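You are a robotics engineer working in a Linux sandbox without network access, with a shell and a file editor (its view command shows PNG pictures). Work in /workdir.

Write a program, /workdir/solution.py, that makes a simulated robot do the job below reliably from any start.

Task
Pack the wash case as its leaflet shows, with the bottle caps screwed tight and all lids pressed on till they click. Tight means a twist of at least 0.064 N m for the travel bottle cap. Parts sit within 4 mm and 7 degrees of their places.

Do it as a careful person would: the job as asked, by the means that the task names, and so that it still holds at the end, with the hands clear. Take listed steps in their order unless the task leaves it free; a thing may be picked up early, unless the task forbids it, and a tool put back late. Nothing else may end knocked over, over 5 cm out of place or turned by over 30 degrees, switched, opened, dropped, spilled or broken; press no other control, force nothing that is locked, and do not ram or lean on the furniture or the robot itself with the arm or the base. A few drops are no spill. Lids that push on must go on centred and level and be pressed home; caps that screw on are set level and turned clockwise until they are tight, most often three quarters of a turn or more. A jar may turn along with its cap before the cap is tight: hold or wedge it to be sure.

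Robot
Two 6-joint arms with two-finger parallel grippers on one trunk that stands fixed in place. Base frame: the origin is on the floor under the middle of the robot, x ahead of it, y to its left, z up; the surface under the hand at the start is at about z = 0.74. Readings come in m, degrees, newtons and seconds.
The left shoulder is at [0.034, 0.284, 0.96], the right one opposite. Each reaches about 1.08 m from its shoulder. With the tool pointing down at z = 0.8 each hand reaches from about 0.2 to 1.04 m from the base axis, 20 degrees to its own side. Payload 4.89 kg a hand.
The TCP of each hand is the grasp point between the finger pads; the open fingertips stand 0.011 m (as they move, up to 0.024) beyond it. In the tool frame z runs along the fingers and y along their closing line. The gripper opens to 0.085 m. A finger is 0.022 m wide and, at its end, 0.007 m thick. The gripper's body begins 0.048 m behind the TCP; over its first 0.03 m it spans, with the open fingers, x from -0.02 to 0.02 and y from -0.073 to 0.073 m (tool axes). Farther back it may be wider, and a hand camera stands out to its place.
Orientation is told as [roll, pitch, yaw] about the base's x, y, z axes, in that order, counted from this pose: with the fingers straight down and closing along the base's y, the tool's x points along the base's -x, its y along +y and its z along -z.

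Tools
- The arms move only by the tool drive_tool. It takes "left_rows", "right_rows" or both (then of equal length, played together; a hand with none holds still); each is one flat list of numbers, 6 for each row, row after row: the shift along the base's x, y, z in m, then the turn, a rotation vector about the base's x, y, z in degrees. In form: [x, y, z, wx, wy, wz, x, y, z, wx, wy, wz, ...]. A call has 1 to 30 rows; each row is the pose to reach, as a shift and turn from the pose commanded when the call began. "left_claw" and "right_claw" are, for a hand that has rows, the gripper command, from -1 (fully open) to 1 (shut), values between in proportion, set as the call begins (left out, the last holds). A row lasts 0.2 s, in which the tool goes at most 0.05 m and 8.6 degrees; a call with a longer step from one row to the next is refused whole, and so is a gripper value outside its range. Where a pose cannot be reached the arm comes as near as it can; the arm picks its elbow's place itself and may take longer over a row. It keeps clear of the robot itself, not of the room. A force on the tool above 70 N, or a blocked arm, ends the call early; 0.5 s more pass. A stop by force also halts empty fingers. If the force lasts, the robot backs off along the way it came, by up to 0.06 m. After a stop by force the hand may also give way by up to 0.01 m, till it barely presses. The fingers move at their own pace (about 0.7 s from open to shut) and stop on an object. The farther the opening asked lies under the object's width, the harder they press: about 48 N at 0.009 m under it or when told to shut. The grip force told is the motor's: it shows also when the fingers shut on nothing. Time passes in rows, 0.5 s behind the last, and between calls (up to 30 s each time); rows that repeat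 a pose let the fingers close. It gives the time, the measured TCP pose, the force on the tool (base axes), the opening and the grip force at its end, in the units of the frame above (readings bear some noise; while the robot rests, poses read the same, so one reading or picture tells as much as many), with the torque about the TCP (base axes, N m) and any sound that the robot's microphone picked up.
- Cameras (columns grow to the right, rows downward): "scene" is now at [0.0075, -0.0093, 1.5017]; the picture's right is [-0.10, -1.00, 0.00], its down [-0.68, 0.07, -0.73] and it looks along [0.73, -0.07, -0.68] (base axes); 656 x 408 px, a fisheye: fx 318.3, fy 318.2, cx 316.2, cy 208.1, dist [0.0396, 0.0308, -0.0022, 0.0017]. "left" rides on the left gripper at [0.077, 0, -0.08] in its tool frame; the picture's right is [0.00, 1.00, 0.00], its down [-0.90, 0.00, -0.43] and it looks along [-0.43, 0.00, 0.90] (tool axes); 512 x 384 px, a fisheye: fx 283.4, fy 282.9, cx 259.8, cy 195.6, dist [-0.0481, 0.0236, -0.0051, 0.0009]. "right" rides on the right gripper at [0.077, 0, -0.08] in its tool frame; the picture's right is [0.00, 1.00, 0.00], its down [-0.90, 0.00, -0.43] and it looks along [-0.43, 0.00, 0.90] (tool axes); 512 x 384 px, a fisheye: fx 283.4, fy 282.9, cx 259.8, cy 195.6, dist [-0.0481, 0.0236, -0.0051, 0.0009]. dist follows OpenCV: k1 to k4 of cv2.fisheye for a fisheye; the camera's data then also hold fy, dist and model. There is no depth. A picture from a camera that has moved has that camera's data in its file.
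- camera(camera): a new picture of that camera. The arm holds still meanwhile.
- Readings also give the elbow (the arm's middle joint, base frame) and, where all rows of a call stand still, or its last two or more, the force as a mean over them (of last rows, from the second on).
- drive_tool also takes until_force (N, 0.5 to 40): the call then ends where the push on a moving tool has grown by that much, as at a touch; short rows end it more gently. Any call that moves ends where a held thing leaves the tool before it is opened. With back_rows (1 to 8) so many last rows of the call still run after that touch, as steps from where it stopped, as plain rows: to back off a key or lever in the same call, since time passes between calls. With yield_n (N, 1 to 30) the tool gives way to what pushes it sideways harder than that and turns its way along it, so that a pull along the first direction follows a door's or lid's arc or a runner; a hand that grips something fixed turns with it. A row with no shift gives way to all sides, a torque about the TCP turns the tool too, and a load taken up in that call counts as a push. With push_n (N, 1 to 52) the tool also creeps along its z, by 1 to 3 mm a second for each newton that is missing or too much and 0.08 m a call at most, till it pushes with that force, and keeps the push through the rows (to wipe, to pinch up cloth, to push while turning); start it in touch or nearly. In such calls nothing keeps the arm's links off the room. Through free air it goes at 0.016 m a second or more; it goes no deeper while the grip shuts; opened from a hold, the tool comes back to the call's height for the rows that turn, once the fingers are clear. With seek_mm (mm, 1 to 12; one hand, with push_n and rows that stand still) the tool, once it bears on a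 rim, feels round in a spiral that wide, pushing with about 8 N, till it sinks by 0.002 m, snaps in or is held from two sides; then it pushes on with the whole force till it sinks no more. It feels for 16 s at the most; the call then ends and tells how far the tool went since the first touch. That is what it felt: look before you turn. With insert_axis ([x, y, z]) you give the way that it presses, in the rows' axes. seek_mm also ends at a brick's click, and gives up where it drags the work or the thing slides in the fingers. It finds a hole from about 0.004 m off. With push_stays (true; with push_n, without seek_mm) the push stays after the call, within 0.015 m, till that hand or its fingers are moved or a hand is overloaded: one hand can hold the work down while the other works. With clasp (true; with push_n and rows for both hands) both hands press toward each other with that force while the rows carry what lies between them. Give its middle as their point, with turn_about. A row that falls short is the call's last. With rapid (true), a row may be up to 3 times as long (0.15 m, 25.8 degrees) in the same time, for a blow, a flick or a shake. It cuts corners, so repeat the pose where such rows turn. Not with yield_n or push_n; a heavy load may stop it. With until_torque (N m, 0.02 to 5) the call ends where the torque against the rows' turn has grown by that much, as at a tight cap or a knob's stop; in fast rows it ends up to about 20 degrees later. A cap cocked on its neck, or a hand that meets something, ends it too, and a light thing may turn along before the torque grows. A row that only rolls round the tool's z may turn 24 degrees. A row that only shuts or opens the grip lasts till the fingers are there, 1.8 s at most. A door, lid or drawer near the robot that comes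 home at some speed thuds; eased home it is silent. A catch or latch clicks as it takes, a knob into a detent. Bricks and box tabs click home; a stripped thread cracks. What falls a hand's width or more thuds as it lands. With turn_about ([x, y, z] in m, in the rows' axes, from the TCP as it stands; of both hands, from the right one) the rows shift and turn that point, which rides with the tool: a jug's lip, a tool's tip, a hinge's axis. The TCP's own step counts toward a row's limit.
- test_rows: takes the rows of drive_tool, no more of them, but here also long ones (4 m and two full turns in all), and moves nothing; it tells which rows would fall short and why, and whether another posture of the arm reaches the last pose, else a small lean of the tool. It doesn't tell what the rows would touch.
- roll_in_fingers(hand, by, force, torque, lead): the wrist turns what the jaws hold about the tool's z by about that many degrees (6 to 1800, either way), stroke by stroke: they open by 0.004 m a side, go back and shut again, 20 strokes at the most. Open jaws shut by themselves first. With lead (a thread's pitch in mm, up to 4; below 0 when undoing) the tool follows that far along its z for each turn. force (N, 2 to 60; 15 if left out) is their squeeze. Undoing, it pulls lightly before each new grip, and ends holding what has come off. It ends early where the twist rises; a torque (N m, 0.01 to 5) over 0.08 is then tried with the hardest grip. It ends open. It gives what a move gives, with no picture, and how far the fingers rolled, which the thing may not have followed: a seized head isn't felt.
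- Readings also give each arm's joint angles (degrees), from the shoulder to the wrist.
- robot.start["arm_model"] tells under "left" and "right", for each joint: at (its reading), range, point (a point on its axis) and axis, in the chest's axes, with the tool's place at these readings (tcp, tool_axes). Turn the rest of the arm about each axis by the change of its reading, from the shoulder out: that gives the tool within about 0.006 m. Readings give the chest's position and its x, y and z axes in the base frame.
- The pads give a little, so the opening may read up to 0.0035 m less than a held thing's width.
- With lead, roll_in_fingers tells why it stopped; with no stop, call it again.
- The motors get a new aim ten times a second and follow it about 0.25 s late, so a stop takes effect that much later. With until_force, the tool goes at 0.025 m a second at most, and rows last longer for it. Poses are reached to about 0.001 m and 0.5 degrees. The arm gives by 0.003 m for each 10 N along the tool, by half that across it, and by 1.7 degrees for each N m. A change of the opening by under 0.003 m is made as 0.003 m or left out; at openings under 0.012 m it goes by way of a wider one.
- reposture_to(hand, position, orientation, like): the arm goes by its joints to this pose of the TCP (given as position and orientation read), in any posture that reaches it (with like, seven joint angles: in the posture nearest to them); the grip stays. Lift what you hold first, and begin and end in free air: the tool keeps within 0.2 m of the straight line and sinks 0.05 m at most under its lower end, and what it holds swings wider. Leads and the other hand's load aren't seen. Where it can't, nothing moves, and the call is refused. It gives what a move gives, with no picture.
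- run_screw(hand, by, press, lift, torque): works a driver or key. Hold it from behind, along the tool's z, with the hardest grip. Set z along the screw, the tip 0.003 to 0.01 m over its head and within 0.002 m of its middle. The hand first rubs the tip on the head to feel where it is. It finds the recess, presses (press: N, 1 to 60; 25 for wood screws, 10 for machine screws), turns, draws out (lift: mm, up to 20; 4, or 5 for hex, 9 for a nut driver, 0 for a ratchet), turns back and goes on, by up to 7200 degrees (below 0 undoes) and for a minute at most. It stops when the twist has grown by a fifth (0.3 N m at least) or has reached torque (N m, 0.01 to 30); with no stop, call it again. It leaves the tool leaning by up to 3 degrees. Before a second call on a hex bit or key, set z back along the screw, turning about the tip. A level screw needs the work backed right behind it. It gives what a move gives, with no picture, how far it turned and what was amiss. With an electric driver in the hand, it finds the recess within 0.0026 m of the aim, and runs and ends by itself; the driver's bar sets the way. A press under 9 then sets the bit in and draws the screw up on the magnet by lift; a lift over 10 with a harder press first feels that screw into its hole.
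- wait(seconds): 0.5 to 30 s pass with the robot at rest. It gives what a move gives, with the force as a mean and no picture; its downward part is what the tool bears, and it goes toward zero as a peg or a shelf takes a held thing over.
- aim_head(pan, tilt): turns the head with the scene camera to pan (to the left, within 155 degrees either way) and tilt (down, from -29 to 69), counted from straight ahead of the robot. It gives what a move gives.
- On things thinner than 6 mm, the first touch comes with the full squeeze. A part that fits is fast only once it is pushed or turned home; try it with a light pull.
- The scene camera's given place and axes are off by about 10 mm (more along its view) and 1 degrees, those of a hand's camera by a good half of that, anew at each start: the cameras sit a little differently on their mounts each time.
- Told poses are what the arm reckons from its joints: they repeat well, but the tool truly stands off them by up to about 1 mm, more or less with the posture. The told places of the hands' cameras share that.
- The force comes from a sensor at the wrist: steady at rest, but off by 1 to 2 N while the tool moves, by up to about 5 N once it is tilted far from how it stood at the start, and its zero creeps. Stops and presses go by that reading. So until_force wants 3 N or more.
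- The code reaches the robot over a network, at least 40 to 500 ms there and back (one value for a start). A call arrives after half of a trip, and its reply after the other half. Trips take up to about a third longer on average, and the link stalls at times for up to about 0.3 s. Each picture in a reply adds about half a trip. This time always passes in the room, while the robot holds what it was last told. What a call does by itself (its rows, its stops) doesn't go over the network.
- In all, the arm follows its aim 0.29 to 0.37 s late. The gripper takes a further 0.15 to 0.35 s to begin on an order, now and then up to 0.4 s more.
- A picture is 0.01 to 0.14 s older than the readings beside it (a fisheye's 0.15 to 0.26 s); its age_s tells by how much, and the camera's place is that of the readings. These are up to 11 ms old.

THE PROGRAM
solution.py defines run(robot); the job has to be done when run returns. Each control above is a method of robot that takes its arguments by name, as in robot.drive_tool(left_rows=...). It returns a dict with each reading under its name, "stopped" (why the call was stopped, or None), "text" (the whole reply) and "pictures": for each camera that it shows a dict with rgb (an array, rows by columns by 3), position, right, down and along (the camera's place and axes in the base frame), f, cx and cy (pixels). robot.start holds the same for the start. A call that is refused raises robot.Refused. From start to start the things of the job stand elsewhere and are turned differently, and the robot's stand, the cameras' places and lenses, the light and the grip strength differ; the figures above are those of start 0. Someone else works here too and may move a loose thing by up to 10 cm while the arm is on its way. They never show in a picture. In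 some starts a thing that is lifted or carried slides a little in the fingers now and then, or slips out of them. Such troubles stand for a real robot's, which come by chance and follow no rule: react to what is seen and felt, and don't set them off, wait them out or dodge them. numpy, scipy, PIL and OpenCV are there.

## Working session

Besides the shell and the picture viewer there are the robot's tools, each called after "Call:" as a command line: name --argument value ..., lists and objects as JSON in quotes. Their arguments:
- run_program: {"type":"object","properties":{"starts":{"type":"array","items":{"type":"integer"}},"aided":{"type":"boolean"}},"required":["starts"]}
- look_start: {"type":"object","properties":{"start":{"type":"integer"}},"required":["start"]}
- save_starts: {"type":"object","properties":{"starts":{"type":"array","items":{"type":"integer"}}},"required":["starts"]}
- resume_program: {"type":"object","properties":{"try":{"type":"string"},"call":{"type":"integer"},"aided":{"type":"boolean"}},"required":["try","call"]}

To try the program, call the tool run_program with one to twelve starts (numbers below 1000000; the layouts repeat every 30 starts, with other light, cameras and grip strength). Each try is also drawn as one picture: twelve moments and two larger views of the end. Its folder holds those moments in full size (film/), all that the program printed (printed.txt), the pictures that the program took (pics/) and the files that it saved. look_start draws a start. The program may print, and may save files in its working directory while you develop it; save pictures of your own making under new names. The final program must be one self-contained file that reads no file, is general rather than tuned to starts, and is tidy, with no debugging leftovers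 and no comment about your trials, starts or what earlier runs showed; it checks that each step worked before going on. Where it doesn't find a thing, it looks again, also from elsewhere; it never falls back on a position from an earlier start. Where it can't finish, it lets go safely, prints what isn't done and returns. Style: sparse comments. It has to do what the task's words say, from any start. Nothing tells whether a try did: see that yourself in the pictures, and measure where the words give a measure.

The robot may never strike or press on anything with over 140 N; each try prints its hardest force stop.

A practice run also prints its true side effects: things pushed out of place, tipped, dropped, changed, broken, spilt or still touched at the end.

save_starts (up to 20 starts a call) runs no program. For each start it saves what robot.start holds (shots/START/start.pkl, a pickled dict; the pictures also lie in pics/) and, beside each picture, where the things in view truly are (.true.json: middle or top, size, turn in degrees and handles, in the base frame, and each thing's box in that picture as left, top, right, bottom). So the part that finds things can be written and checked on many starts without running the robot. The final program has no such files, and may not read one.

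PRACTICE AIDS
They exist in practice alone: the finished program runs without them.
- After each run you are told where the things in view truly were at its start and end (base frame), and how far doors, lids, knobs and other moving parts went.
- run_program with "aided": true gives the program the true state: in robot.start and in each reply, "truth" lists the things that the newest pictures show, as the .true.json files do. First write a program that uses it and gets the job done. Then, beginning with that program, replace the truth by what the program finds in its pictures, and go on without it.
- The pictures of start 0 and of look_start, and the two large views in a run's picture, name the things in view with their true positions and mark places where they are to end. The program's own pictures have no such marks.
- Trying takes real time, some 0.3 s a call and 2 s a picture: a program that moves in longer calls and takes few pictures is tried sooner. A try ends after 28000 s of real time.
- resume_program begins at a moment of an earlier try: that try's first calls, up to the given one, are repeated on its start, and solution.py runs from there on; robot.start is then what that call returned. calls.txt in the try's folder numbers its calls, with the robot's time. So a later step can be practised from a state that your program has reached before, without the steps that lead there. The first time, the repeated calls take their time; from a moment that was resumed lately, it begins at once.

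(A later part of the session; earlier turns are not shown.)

```bash
cd /workdir/dev; cat src/40_arm.py src/45_world.py
```

```text
# ---------------------------------------------------------------- the arm and the gripper

def tip_reach(opening):
    """How far the fingertips stand beyond the TCP."""
    return np.sqrt(0.0575 ** 2 - (opening / 2 - 0.0055) ** 2) - 0.033


def link(sections, spacing):
    """Surface points of a bar through sections (half width in x, y from, y to, z), all in mm."""
    sections = np.array(sections, float)
    points = []
    for start, end in zip(sections, sections[1:]):
        for half, inner, outer, z in np.linspace(start, end, int(np.abs(end - start).max() / spacing) + 2):
            points += [(x, y, z) for x in np.linspace(-half, half, int(2 * half / spacing) + 2) for y in (inner, outer)]
    return MM * np.array(points)


@lru_cache(maxsize=None)
def gripper(opening):
    """The gripper's convex pieces as point clouds in the tool frame."""
    pad, tip = opening / 2 / MM, tip_reach(opening) / MM
    elbow = 73 - 0.0021 * (85 - 2 * pad) ** 2
    finger = [link([(11, pad, pad + 7.5, tip), (11, pad, pad + 7.5, tip - 38)], 7),
              link([(7.5, pad + 7, pad + 13, tip - 6), (7.5, pad + 7, pad + 13, tip - 40)], 8),
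              link([(18, pad + 2, pad + 14, tip - 38), (16, pad + 1, pad + 31, tip - 45),
                    (15, pad + 18, pad + 33, tip - 54)], 9),
              link([(15, pad + 18, pad + 33, tip - 54), (15, elbow - 18, elbow, tip - 92)], 15),
              link([(20, pad + 1, pad + 15, tip - 44), (20, 6, 21, -75)], 20)]
    palm = link([(16, -18, 18, -48), (20, -42, 42, -78)], 16)
    return finger + [piece * (1, -1, 1) for piece in finger] + [palm]


# The hand's body, its camera and the block opposite, as spheres in the tool frame.
HAND_SPHERES = MM * np.array([(0, 0, -125, 46), (0, 0, -165, 44), (0, 0, -205, 44), (78, 0, -96, 21),
                              (52, 0, -110, 12), (-42, 0, -92, 21), (-42, 0, -108, 21)])


def hand_points(opening, load=None):
    """Middles and radii of spheres that stand for the hand and what it holds."""
    points = np.vstack(gripper(opening) + ([] if load is None else [load]) + [HAND_SPHERES[:, :3]])
    return points, np.r_[np.zeros(len(points) - len(HAND_SPHERES)), HAND_SPHERES[:, 3]]


def grasp(hold, turn, tilt):
    """The tool's pose in the frame of a part that it grips, tilted about the closing line."""
    off_middle = np.clip(tilt / 4, -6, 6)
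    height = hold.tips + (11 - abs(off_middle)) * abs(np.sin(np.radians(tilt)))
    return (upright(0, hold.aside * MM, height * MM) @ tool_pose((0, 0, 0), hold.yaw + turn, tilt)
            @ frame((off_middle * MM, 0, -tip_reach(hold.width * MM))))


@dataclass
class Posture:
    """What the arm does for each of some tool poses."""
    reachable: np.ndarray
    bend: np.ndarray
    wrist: np.ndarray
    yaw: np.ndarray
    joints: np.ndarray


def posture(side, poses):
    axis, across = poses[..., :3, 2], poses[..., :3, 0]
    base = np.array([0.06, 0.42 * side, 0.96])
    outer = poses[..., :3, 3] - 0.2422 * axis
    span = outer - base
    heading = (np.arctan2(span[..., 1], span[..., 0])
               + side * np.arcsin(np.minimum(0.134 / norm(span[..., :2]), 1)))
    ahead = np.stack([np.cos(heading), np.sin(heading), 0 * heading], -1)
    normal = np.cross(UP, ahead)
    middle_axis = unit(np.cross(axis, normal))
    inner = outer - 0.1 * middle_axis
    out, up = dot(inner - base, ahead), inner[..., 2] - base[2]
    bend = np.arccos(np.clip((out ** 2 + up ** 2 - 0.425 ** 2 - 0.392 ** 2) / (2 * 0.425 * 0.392), -1, 1))
    shoulder = np.arctan2(out, up) - np.arctan2(0.392 * np.sin(bend), 0.425 + 0.392 * np.cos(bend))
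    elbow = base + 0.425 * (np.sin(shoulder)[..., None] * ahead + np.cos(shoulder)[..., None] * UP)
    forearm_end = inner + 0.134 * side * normal
    wrist = np.degrees(np.arctan2(dot(np.cross(middle_axis, across), axis), -dot(middle_axis, across)))
    yaw = np.degrees(np.arctan2(-poses[..., 0, 1], poses[..., 1, 1]))
    yaw = wrist + np.degrees(heading) + wrap(yaw - wrist - np.degrees(heading))
    bend = np.degrees(bend)
    reachable = (bend > 14) & (bend < 135) & (np.abs(wrist) < 168) & (np.abs(dot(axis, normal)) < 0.92)
    joints = np.stack([outer, inner, forearm_end, (2 * forearm_end + elbow) / 3, elbow], -2)
    return Posture(reachable, bend, wrist, yaw, joints)
# ---------------------------------------------------------------- the table and what stands on it

TABLE_SIZE = np.array([0.60, 1.05])


def plan_grid(pose, size, cell, z):
    """Points of a level grid round `pose`; rows run along its x."""
    x, y = np.meshgrid(*(np.arange(-(n // 2), n // 2 + 1) * cell for n in np.round(np.divide(size, cell))),
                       indexing="ij")
    return put(pose, np.stack([x, y, np.full(x.shape, z - pose[2, 3])], -1))


def find_table(views, guess=None):
    """Pose of the table top: the rectangle of its size that holds the most wood."""
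    marks = [np.where(view.labels == 0, 1, -0.05 * (view.light > -0.6)).astype(np.float32) for view in views]
    stages = [(0.01, 2.0, 30, 0.6)] * (guess is None) + [(0.004, 0.5, 5, 0.05), (0.002, 0.15, 3, 0.008)]
    pose = upright(0.7, 0, TABLE) if guess is None else guess
    for cell, step, steps, slack in stages:
        size = np.round(TABLE_SIZE / cell / 2).astype(int) * 2 + 1
        extent = TABLE_SIZE + 2 * slack + (0.9 if slack > 0.1 else 0.06)
        grid = plan_grid(pose, extent, cell, TABLE)
        wood = sum(sample(mark, view.project(grid)) for view, mark in zip(views, marks))
        middle = (np.array(wood.shape[::-1]) - 1) / 2
        best = -np.inf
        for yaw in np.arange(-steps, steps + 1) * step:
            turned = cv2.warpAffine(wood, cv2.getRotationMatrix2D(middle, -yaw, 1), wood.shape[::-1])
            held = cv2.blur(turned, tuple(size[::-1]), borderType=cv2.BORDER_CONSTANT)
            _, most, _, at = cv2.minMaxLoc(held)
            if most > best:
                best, found = most, pose @ upright(yaw=yaw) @ upright(*((at - middle)[::-1] * cell))
        pose = found
    return pose if best > 0.2 else None


def find_leaflet(views, table):
    """Pose of the middle of the leaflet's lower edge: the foremost place of its size that hides the wood."""
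    best = -np.inf
    for yaw in np.arange(-15, 16, 1.5):
        pose = table @ upright(0.19, 0, 0, yaw)
        grid = plan_grid(pose, (0.36, 0.64), 0.004, TABLE)
        wood = np.max([sample(view.where("wood"), view.project(grid)) for view in views], axis=0)
        score = -cv2.blur(wood, (103, 47)) - 0.004 * np.arange(len(grid))[:, None] / 4
        score = score[23:-23, 52:-52]
        if score.max() > best:
            at = np.unravel_index(score.argmax(), score.shape)
            best, found = score.max(), upright(*grid[23:, 52:][at], yaw_of(pose)) @ upright(-0.093)
    return found


# The walls in the table's frame, and the leaflet on its stand in its own.
BACK_WALL, LEFT_WALL, LEFT_WALL_END = 0.325, 0.548, -0.64
LEAFLET_SLOPE, LEAFLET_HEIGHT, LEAFLET_HALF_WIDTH, LEAFLET_DEPTH = 0.52, 0.27, 0.215, 0.195
LEAFLET = np.array([(x, y, z) for z in np.linspace(0, LEAFLET_HEIGHT, 6) for x in (LEAFLET_SLOPE * z, LEAFLET_DEPTH)
                    for y in np.linspace(-LEAFLET_HALF_WIDTH, LEAFLET_HALF_WIDTH, 8)])

# How far a pose is expected to be off: along (mm) and round (degrees) the thing's own axes.
NEARLY = np.array([6, 6, 0, 0, 0, 8])
ROUGHLY = np.array([15, 15, 0, 0, 0, 8])
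GRIPPED = np.array([1, 1, 0, 0, 0, 0.4])
SEATED = np.array([0.7, 0.7, 0, 0, 0, 0.7])
FIXED = np.zeros(6)


class Thing:
    """A part on the table, in the case or in a hand; its pose is None while it is not known."""

    def __init__(self, name, kind, host=None, seat=None):
        self.name, self.kind, self.host, self.seat = name, kind, host, seat
        self.parent = self.local = self.last_seen = self.hold = self.imprint = None
        self.seen_from = np.inf
        self.sought = self.done = False

    @property
    def pose(self):
        if self.parent is None:
            return self.local
        return None if self.parent.pose is None else self.parent.pose @ self.local

    def set(self, pose, parent=None):
        self.parent = parent
        self.local = inverse(parent.pose) @ pose if parent else pose

    def lose(self):
        self.last_seen = self.middle if self.pose is not None else self.last_seen
        self.set(None)
        self.seen_from, self.sought = np.inf, False

    @property
    def middle(self):
        return put(self.pose, self.kind.seen[0].middle[None])[0]

    @property
    def home(self):
        return self.host.pose @ frame(MM * np.array([self.seat.x, self.seat.y, self.seat.z]))

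    def stands_on(self, other):
        return isinstance(self.parent, Thing) and (self.parent is other or self.parent.stands_on(other))

    @property
    def floor(self):
        """The height under which the tray hides it."""
        return TABLE + CASE.height + 0.5 * MM if isinstance(self.parent, Thing) else 0.0

    def clouds(self):
        return [np.maximum(put(self.pose, solid.points), (-9, -9, self.floor)) for solid in self.kind.solids]


class World:
    def __init__(self, things):
        self.things = things
        self.table = self.leaflet = None

    def known(self):
        return [thing for thing in self.things if thing.pose is not None]

    def missing(self):
        return [thing for thing in self.things if thing.local is None]

    def standing(self):
        return [thing for thing in self.known() if not isinstance(thing.parent, Hand)]

    def skyline(self):
        tops = [put(thing.pose, thing.kind.points)[:, 2].max() for thing in self.standing()]
        return max(tops + [TABLE + CASE_LID.height]) + 0.014

    def relief(self, margin):
        """A function that gives, for points, the height of whatever stands within a margin of them."""
        cell, corner = 3 * MM, np.array([0.0, -0.9])
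        heights = np.full((600, 600), TABLE, np.float32)
        clouds = [cloud for thing in self.standing() for cloud in thing.clouds()]
        for cloud in sorted(clouds, key=lambda cloud: cloud[:, 2].max()):
            hull = cv2.convexHull(np.round((cloud[:, :2] - corner) / cell).astype(np.int32))
            cv2.fillConvexPoly(heights, hull, cloud[:, 2].max())
        heights = widened(heights, round(margin / cell))
        return lambda points: sample(heights, (points[..., :2] - corner) / cell, TABLE, cv2.INTER_NEAREST)

    def edge_gap(self, points):
        return (TABLE_SIZE / 2 - np.abs(put(inverse(self.table), points)[..., :2])).min(-1)

    def room_gap(self, points):
        x, y, _ = np.moveaxis(put(inverse(self.table), points), -1, 0)
        walls = np.minimum(np.maximum(LEFT_WALL - y, LEFT_WALL_END - x), BACK_WALL - x)
        x, y, z = np.moveaxis(put(inverse(self.leaflet), points), -1, 0)
        face = (LEAFLET_SLOPE * z - x) / np.hypot(1, LEAFLET_SLOPE)
        return np.minimum(walls, np.max([face, np.abs(y) - LEAFLET_HALF_WIDTH, z - LEAFLET_HEIGHT], axis=0))

    def room_cost(self, hand, poses, local, radii, margin):
        """A cost for each tool pose that grows as the arm nears the room or its limits, and is infinite at them."""
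        arm = posture(hand.side, poses)
        gap = np.minimum((self.room_gap(put(poses, local)) - radii).min(-1), self.room_gap(arm.joints).min(-1) - 0.06)
        cost = (np.maximum(0.03 - gap, 0) / 0.012) ** 2 + (np.maximum(28 - arm.bend, 0) / 14) ** 2
        cost += (np.maximum(np.abs(arm.wrist) - 140, 0) / 25) ** 2
        return np.where(arm.reachable & (gap > margin), cost, np.inf)

    def crowding(self, hand, poses, opening, load=None, ignore=None, margin=MM):
        """The room's cost with one for nearing the things; infinite where the hand would touch them or the table."""
        local, radii = hand_points(opening, load)
        cost = np.full(len(poses), np.inf)
        clear = (put(poses, local)[..., 2] - radii).min(1) > TABLE + 1.5 * MM
        index = np.flatnonzero(clear & posture(hand.side, poses).reachable)
        points = put(poses[index], local)
        total = self.room_cost(hand, poses[index], local, radii, margin + 7 * MM)
        for thing in self.standing():
            if thing is not ignore:
                middle = put(thing.pose, UP[None] * thing.kind.height / 2)[0]
                reach = np.hypot(thing.kind.radius, thing.kind.height / 2) + 0.01
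                rows, columns = np.nonzero(points[..., 2] - radii < middle[2] + reach)
                near = norm(points[rows, columns] - middle) < reach + radii[columns]
                rows, columns = rows[near], columns[near]
                gaps = thing.kind.distance(put(inverse(thing.pose), points[rows, columns])) - radii[columns]
                gap = np.ones(len(index))
                np.minimum.at(gap, rows, gaps)
                total += np.where(gap > margin, (np.maximum(7 * MM - gap, 0) / (4 * MM)) ** 2, np.inf)
        cost[index] = total
        return cost

    @staticmethod
    def fingers(view):
        pieces = [put(view.tool, piece) for piece in gripper(view.opening)] if view.hand else []
        return view.cover(pieces, 3 if view.hand and view.hand.calibrated else 14)

    def hidden(self, view, thing):
        """Mask of where the picture cannot show the thing's outline."""
        points = np.vstack(thing.clouds()[:len(thing.kind.seen)])[::7]
        rays = np.linspace(points, view.pose[:3, 3], 48)[1:]
        clouds = []
        for other in self.known():
            if other is not thing:
                in_front = not thing.stands_on(other) and other.kind.distance(put(inverse(other.pose), rays)).min() < 4 * MM
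                if in_front or other.stands_on(thing) or other.kind.colour == thing.kind.colour:
                    clouds += other.clouds()
        return view.cover(clouds, 2) | self.fingers(view)

    def measure(self, thing, views, give, guess=None, **options):
        """Fits the thing to the views that show it best; its known pose stays as it is."""
        options.setdefault("lenient", guess is None)
        known = thing.local
        if guess is not None:
            thing.set(guess, thing.parent)
        pose, middle = thing.pose, thing.middle
        views = [view for view in sorted(views, key=lambda view: view.remoteness(middle))[:4]
                 if view.remoteness(middle) < 1.2]
        masks = [self.hidden(view, thing) for view in views]
        thing.local = known
        if not views:
            return Fit(pose, 0, 0)
        give = give * np.array([1, 1, 1, 1, 1, thing.kind.oblong])
        return fit(thing.kind, pose, views, masks, give, floor=thing.floor, **options)

    def candidates(self, kind, views, count):
        """Upright poses on the table at which the kind's colour fills its shape, and little round it."""
        cell = 4 * MM if kind is CASE else 2.5 * MM
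        clouds = [put(self.leaflet, LEAFLET)] + [cloud for thing in self.known() for cloud in thing.clouds()]
        frees = [1 - (view.cover(clouds, 1) | self.fingers(view)).astype(np.float32) for view in views]
        shape = kind.seen[0]
        layers = []
        for level in (0.9,) if kind.oblong else (-0.9, 0.9):
            grid = plan_grid(self.table, TABLE_SIZE, cell, TABLE + shape.middle[2] + shape.half_height * level)
            own = shown = 0
            for view, free in zip(views, frees):
                pixels = view.project(grid)
                own, shown = own + sample(view.where(kind.colour) * free, pixels), shown + sample(free, pixels)
            layers.append((own, shown))
        filled = np.mean([own / (shown + 0.25) for own, shown in layers], axis=0)
        size = 2 * (norm(shape.core) + shape.radius)
        best, yaws = np.zeros(filled.shape), np.zeros(filled.shape)
        for yaw in range(0, 180, 6) if kind.oblong else (0,):
            depth = shape.distance(plan_grid(upright(yaw=-yaw), (size + 0.03,) * 2, cell, shape.middle[2]))
            inner, outer = depth < 0, (depth > 5 * MM) & (depth < 14 * MM)
            patch = inner / inner.sum() - 0.5 * outer / outer.sum()
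            score = cv2.filter2D(filled, -1, patch, borderType=cv2.BORDER_CONSTANT)
            yaws[score > best] = yaw
            best = np.maximum(best, score)
        best *= self.edge_gap(grid) > 0.4 * shape.radius
        found = []
        while len(found) < count and best.max() > 0.2:
            at = np.unravel_index(best.argmax(), best.shape)
            found.append(upright(*grid[at][:2], TABLE, yaw_of(self.table) + yaws[at]))
            best[norm(grid - grid[at]) < max(0.6 * size, 0.025)] = 0
        return found

    def search(self, views, things=None):
        """Looks for the missing things in the views, the large and plain ones first."""
        for thing in sorted(things or self.missing(), key=lambda t: (t.kind.colour == "white", -t.kind.radius)):
            guesses = self.candidates(thing.kind, views, 5 if thing.kind.colour == "white" else 3)
            if thing.kind is CASE:
                guesses += [guess @ upright(yaw=180) for guess in guesses]
            fits = [self.measure(thing, views, ROUGHLY, guess, reach=14 if thing.kind is CASE else 8)
                    for guess in guesses]
            fits = [found for found in fits if found.sure and self.plausible(thing, found.pose, views)]
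            if fits:
                thing.set(max(fits, key=lambda found: found.share).pose)
                thing.seen_from = min(view.remoteness(thing.middle) for view in views)

    def plausible(self, thing, pose, views):
        """Whether the place is free, and whether a red part is hollow just if it should be."""
        middle = put(pose, thing.kind.seen[0].middle[None])
        if any(other.kind.distance(put(inverse(other.pose), middle))[0] < 3 * MM for other in self.standing()):
            return False
        return thing.kind.colour != "red" or (hollowness(pose, views) > 0.12) == (thing.kind is DISH)

    def observe(self, view, wanted=()):
        """Checks the loose things that the view shows, and looks for those that are missing."""
        for thing in [thing for thing in self.known() if thing.parent is None]:
            remoteness = view.remoteness(thing.middle)
            if remoteness < 0.55:
                found = self.measure(thing, [view], NEARLY, reach=8)
                moved = norm(found.pose[:3, 3] - thing.pose[:3, 3]) > 4 * MM
                if found.sure and (moved or thing in wanted or remoteness < thing.seen_from):
                    thing.set(found.pose)
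                    thing.seen_from = remoteness
                elif found.absent:
                    thing.lose()
        self.search([view])


def hollowness(pose, views):
    """How sharply the brightness changes across the top of a red part: little on the lid, much in the dish."""
    grid = plan_grid(pose, (0.068, 0.044), 2 * MM, pose[2, 3] + 0.02)
    for view in sorted(views, key=lambda view: view.remoteness(pose[:3, 3])):
        pixels = view.project(grid)
        red = cv2.erode(sample(view.where("red"), pixels), np.ones((3, 3))) > 0.7
        if red.mean() > 0.35:
            return np.percentile(np.hypot(*np.gradient(sample(view.light, pixels)))[red], 90)
    return 0.0
```

```bash
cd /workdir/dev; cat src/50_hand.py src/55_plan.py
```

```text
# ---------------------------------------------------------------- moving a hand

# Metres of way that a metre of each position and a degree of each angle count for.
WORTH = np.array([1, 1, 1, 0.0015, 0.0015, 0.0015])
LOWER_HALF = unit(np.array([(x - 1, y - 1, -z) for x, y, z in np.ndindex(3, 3, 2)]))


def rows_along(way, step):
    """Tool poses along a way given in coordinates, at most a step or the turn of a row apart."""
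    change = np.diff(way, axis=0)
    rows = np.maximum(norm(change[:, :3]) / step, (np.abs(change[:, 3]) + norm(change[:, 4:])) / 8.2)
    run = np.r_[0, np.cumsum(rows + 1e-9)]
    marks = np.linspace(0, run[-1], int(run[-1]) + 2)[1:]
    return [tool_pose(row[:3], *row[3:]) for row in np.stack([np.interp(marks, run, axis) for axis in way.T], -1)]


def cheapest_way(nodes, rates, start, end):
    """A smoothed chain of neighbouring nodes of a lattice that has a cost per metre at each; None if there is none."""
    number = np.arange(rates.size).reshape(rates.shape)
    start, end, rates = number[start], number[end], rates.flatten()
    rates[[start, end]] = 1
    padded = np.pad(number, 1, constant_values=-1)
    windows = np.lib.stride_tricks.sliding_window_view(padded, (3, 3, 3))[..., 1:, :, :].reshape(rates.size, -1)
    here, there = np.nonzero(windows >= 0)[0], windows[windows >= 0]
    costs = (rates[here] + rates[there]) * (norm((nodes[there] - nodes[here]) * WORTH) + 1e-6)
    graph = csr_matrix((costs, (here, there)), shape=(rates.size,) * 2)
    total, before = csgraph.dijkstra(graph, indices=start, return_predecessors=True)
    if np.isinf(total[end]):
        return None
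    chain = [end]
    while chain[0] != start:
        chain.insert(0, before[chain[0]])
    return gaussian_filter1d(nodes[[start] * 3 + chain + [end] * 3], 0.8, axis=0, mode="nearest")


class Hand:
    """One arm: its readings, the pose it was last told, and moves that keep clear of things."""

    def __init__(self, job, name):
        self.job, self.name, self.side = job, name, 1 if name == "left" else -1
        self.aim = self.pose
        self.mount = self.told_mount = inverse(self.pose) @ told_pose(job.robot.start["pictures"][name])
        self.calibrated = False
        self.parked = False

    def read(self, key):
        return np.asarray(self.job.reading[f"{self.name}_{key}"], float)

    @property
    def pose(self):
        return tool_pose(self.read("position"), *self.read("orientation")[::-1])

    @property
    def opening(self):
        return round(float(np.clip(self.read("grip_width"), 0, 0.085)), 4)

    @property
    def wrench(self):
        return np.r_[self.read("contact_force"), self.read("ft_torque")]

    @property
    def load(self):
        return next((thing for thing in self.job.world.things if thing.parent is self), None)

    def holds(self, hold):
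        return self.read("grasp_force") > 6 and abs(self.opening / MM - hold.width) < 4.5

    def check_grip(self):
        part = self.load
        if part and not self.holds(part.hold):
            part.lose()
            raise Trouble(f"the {part.name} slipped out of the fingers")

    def load_points(self):
        return put(self.load.local, self.load.kind.skin) if self.load else None

    def drive(self, poses, opening=None, free=True, **options):
        """Plays tool poses as rows; tells whether it got through without a stop."""
        steps = [(start, end[:3, 3] - start[:3, 3], turn_between(start, end))
                 for start, end in zip([self.aim, *poses], poses)]
        poses = [nudged(start, share * shift, share * turn) for start, shift, turn in steps
                 for share in np.linspace(0, 1, int(max(norm(shift) / 0.048, norm(turn) / 8.4)) + 2)[1:]]
        while poses:
            rows = []
            while poses and len(rows) < 180 and norm(turn_between(self.aim, poses[0])) < 170:
                last = poses.pop(0)
                rows += [*(last[:3, 3] - self.aim[:3, 3]), *turn_between(self.aim, last)]
            order = {f"{self.name}_rows": [float(value) for value in rows], **options}
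            if opening is not None:
                order[f"{self.name}_claw"] = float(np.clip(1 - 2 * opening / 0.085, -1, 1))
            self.job.note(self.job.robot.drive_tool(**order))
            self.aim = self.pose if self.job.reading["stopped"] else last
            self.check_grip()
            if self.job.reading["stopped"]:
                return False
        if free:
            miss, twist = self.pose[:3, 3] - self.aim[:3, 3], turn_between(self.aim, self.pose)
            share = 0.3 if norm(miss) < 1.5 * MM and norm(twist) < 1 else 1.0
            self.aim = nudged(self.aim, share * miss, share * twist)
        return True

    def coordinates(self, pose):
        """Position, yaw, pitch and roll, with the yaw counted the way that the wrist's range allows."""
        return np.r_[pose[:3, 3], posture(self.side, pose).yaw, tool_angles(pose)[1:]]

    def between(self, start, goal, step=0.04):
        return rows_along(np.array([self.coordinates(start), self.coordinates(goal)]), step)

    def go(self, goal, step=0.04, rest=0, **options):
        return self.drive(self.between(self.aim, goal, step) + [goal] * rest, **options)

    def grip(self, opening, free=True):
        self.drive([self.aim] * 5, opening, free)

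    def push(self, force, poses=None, **options):
        """Presses straight down; the arm is then told a deeper pose than `aim` till it is free again."""
        return self.drive(poses or [self.aim] * 6, free=False, push_n=force, insert_axis=[0, 0, -1], **options)

    def raised(self, poses, opening, load=None):
        """The poses, lifted till hand and load pass over everything on the table."""
        points, radii = hand_points(opening, load)
        lowest = (put(poses, points)[..., 2] - radii).min(-1)
        return lifted(poses, np.maximum(self.job.world.skyline() - lowest, 0))

    def passing(self, poses, relief):
        """The poses at the height for travel: high if empty, and low with a load, so that it cannot fall far."""
        if not self.load or self.job.world.missing():
            return self.raised(poses, self.opening, self.load_points())
        points, radii = hand_points(self.opening, self.load_points())
        points, radii = put(poses, points), radii[:, None]
        balls = radii[:, 0] > 0
        shells = points[:, balls, None] + radii[balls, None] * LOWER_HALF
        points = np.concatenate([points[:, ~balls], shells.reshape(len(poses), -1, 3)], 1)
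        return lifted(poses, (relief(points) - points[..., 2]).max(1) + 0.012)

    def route(self, goal):
        """The cheapest way over to the goal, in coordinates, through a lattice of places and stages of the turn."""
        world = self.job.world
        start, end = self.coordinates(self.aim), self.coordinates(goal)
        length, ahead = norm(end[:2] - start[:2]), unit((end[:3] - start[:3] + 1e-9) * (1, 1, 0))
        beyond = np.array([20, 40, 60, 80, 100, 125, 150, 180, 220, 260]) * MM
        along = np.r_[-beyond[::-1], np.linspace(0, length, int(length / 0.02) + 2), length + beyond]
        across = np.r_[-beyond[::-1], 0, beyond]
        places = (along[:, None, None] * ahead + across[:, None] * np.cross(UP, ahead)).reshape(-1, 3)
        local, radii = hand_points(self.opening, self.load_points())
        few = (radii > 0) | (np.arange(len(radii)) % 9 == 0)
        relief, nodes, rates = world.relief(0.015), [], []
        for stage in np.linspace(start, end, int(norm(end[3:] - start[3:]) / 15) + 2):
            poses = self.passing(shifted(tool_pose((*start[:2], stage[2]), *stage[3:]), places), relief)
            rate = 1 + world.room_cost(self, poses, local[few], radii[few], 4 * MM)
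            if self.load:
                fall = put(poses, self.load_points())[..., 2].min(1) - TABLE
                rate += fall / 0.012 + (np.maximum(0.08 - world.edge_gap(poses[:, :3, 3]), 0) / 0.03) ** 2
            nodes.append(np.c_[poses[:, :3, 3], np.tile(stage[3:], (len(poses), 1))])
            rates.append(rate.reshape(len(along), len(across)))
        ends = (0, len(beyond), len(beyond)), (len(rates) - 1, len(along) - len(beyond) - 1, len(beyond))
        way = cheapest_way(np.vstack(nodes), np.array(rates), *ends)
        if way is None:
            raise Trouble(f"the {self.name} hand finds no clear way")
        way = np.array([self.coordinates(pose) for pose in
                        self.passing(np.array([self.aim, *rows_along(way, 0.005)]), world.relief(0.009))])
        run = np.r_[0, np.cumsum(norm(np.diff(way * WORTH * (1, 1, 0, 1, 1, 1), axis=0)))]
        way[:, 2] = (way[:, 2] - 1.5 * np.maximum(np.abs(run[:, None] - run) - 0.005, 0)).max(1)
        return way

    def travel(self, goal, opening=None):
        self.parked = False
        if not self.load:
            self.rise()
        way = self.route(goal)
        up = rows_along(np.array([self.coordinates(self.aim), way[0]]), 0.015)
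        over = rows_along(way, 0.016 if self.load else 0.04)
        if self.load:
            goal = lifted(goal, max(over[-1][2, 3] - goal[2, 3], 0))
        down = self.between(over[-1], goal, 0.015)
        if not self.drive(up + up[-1:] + over + over[-1:] + down + [goal], opening):
            raise Trouble(f"the {self.name} hand was stopped on its way")

    def rise(self, rest=0):
        high = self.raised(self.pose, self.opening)
        goal = lifted(self.aim, high[2, 3] - self.aim[2, 3])
        if high[2, 3] - self.pose[2, 3] > 4 * MM and not self.go(goal, 0.02, rest):
            raise Trouble(f"the {self.name} hand was stopped on its way up")

    def park(self):
        if not self.parked:
            spots = np.array([tool_pose((x, y * self.side, 1.03), 0)
                              for x, y in ((0.42, 0.27), (0.36, 0.22), (0.42, 0.2), (0.3, 0.18))])
            self.travel(spots[self.job.world.crowding(self, spots, 0.085).argmin()])
            self.parked = True

    def viewpoint(self, target, distance, turn=0.0):
        """A free pose from which the camera sees the target from about this side and distance."""
        outward = unit((target - (0.06, 0.42 * self.side, 0)) * (1, 1, 0))
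        heading = np.degrees(np.arctan2(outward[1], outward[0]))
        eye = np.array([0.077, 0, -0.08]) + distance * unit(np.array([-0.22, 0, 1]))
        options = np.array([(swing, lean) for swing in (0, 20, -20, 40, -40, 70, -70) for lean in range(0, 56, 8)])
        poses = np.array([frame(target, lean * np.cross(outward, UP)) @ tool_pose((0, 0, 0), heading + turn + swing)
                          @ frame(-eye) for swing, lean in options])
        poses = self.raised(poses, self.opening, self.load_points())
        cost = self.job.world.crowding(self, poses, self.opening, self.load_points())
        cost += (options[:, 0] / 40) ** 2 + (options[:, 1] / 25) ** 2
        return poses[cost.argmin()] if np.isfinite(cost.min()) else None

    def picture(self):
        return View(self.job.robot.camera(camera=self.name)["pictures"][self.name], self)
# ---------------------------------------------------------------- choosing hands and grips

# A step is planned with a gap round the fingers; it is given up only if they would cut in by this much.
LEEWAY = -MM
TILTS = sorted(range(-48, 49, 6), key=abs)
YAWS = np.array([upright(yaw=yaw) for yaw in range(0, 360, 10)])


@dataclass
class Plan:
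    """Which hand takes a part, and how: the tool's pose in the part's frame."""
    hand: Hand
    hold: Hold
    grasp: np.ndarray
    cost: float


def wide(hold):
    return min(hold.width + 14, 85) * MM


def ajar(hold):
    return min(hold.width + 4.5, 85) * MM


def turns(kind):
    return YAWS[::18] if kind.oblong else YAWS


def work_cost(hand, poses, opening, load=None, ignore=None, margin=MM):
    """The cost of coming down to each tool pose from above, and of leaving it again."""
    world = hand.job.world
    cost = world.crowding(hand, poses, opening, ignore=ignore, margin=margin)
    fine = np.isfinite(cost)
    high = hand.raised(poses[fine], opening, load)
    cost[fine] += world.crowding(hand, high, opening, ignore=ignore)
    cost[fine] += world.crowding(hand, lifted(poses[fine], 0.015), opening, ignore=ignore, margin=margin) / 2
    camera_low = np.maximum(-poses[:, 2, 0], 0)
    across_body = np.maximum(-hand.side * poses[:, 1, 3] - 0.1, 0)
    return cost + (camera_low / 0.25) ** 2 + (across_body / 0.2) ** 2


def best_placing(hand, part, hold, local, goals, margin=MM):
    """The cheapest of the goal poses for a part that sits at `local` in the hand, and its cost."""
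    load = put(local, part.kind.points[::2])
    cost = work_cost(hand, goals @ inverse(local), ajar(hold), load, part, margin)
    return goals[cost.argmin()], cost.min()


def plan_transfer(hands, part, goals):
    best = Plan(None, None, None, np.inf)
    for tilt in TILTS:
        for hand in hands:
            for hold in part.kind.holds:
                cost = (tilt / 14) ** 2 + hold.cost + 0.7 * hand.parked
                if cost >= best.cost:
                    continue
                grasps = np.array([grasp(hold, yaw_of(turn), tilt) for turn in turns(part.kind)])
                loads = put(inverse(grasps), part.kind.points[::2])
                for group in ([0], [1]) if part.kind.oblong else (slice(None),):
                    picking = work_cost(hand, part.pose @ grasps[group], wide(hold), loads[group][0])
                    chosen = grasps[group][picking.argmin()]
                    if cost + picking.min() < best.cost:
                        total = cost + picking.min() + best_placing(hand, part, hold, inverse(chosen), goals)[1]
                        if total < best.cost:
                            best = Plan(hand, hold, chosen, total)
    return best if best.hand else None


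def plan_stroke(hands, cap):
    """A hand, its tilt, and the tool yaws from and to which it can turn the cap in one go."""
    hold = CAP.holds[0]
    best, least = None, np.inf
    for tilt in TILTS[:9]:
        for hand in hands:
            poses = cap.pose @ YAWS[::-1] @ grasp(hold, 0, tilt)
            cost = hand.job.world.crowding(hand, poses, ajar(hold) + 4 * MM, ignore=cap)
            wrists = posture(hand.side, poses).wrist
            for first in np.flatnonzero(work_cost(hand, poses, wide(hold), ignore=cap) < 12):
                order = np.roll(np.arange(len(poses)), -first)
                going = (cost[order[1:]] < 6) & (np.abs(np.diff(wrists[order])) < 40)
                steps = np.argmin(np.r_[going, False])
                total = (tilt / 10) ** 2 + 120 / max(steps, 1) + 0.7 * hand.parked + cost[order[:steps + 1]].mean()
                if steps >= 4 and total < least:
                    best, least = (hand, inverse(cap.pose) @ poses[first], 10 * steps), total
        if least < 6:
            break
    return best


def plan_press(hands, lid):
    """A hand, and its pose with the edge of the shut fingertips on the middle of the lid."""
    best, least = None, np.inf
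    for tilt in TILTS:
        for hand in hands:
            cost = (tilt / 10) ** 2 + 1.5 * hand.parked
            if cost < least:
                edge = frame((11 * MM * np.sign(tilt), 0, -tip_reach(0)))
                poses = YAWS @ tool_pose((0, 0, lid.kind.height), 0, tilt) @ edge
                cost += work_cost(hand, lid.pose @ poses, 0.0, ignore=lid)
                if cost.min() < least:
                    best, least = (hand, poses[cost.argmin()]), cost.min()
    return best
```

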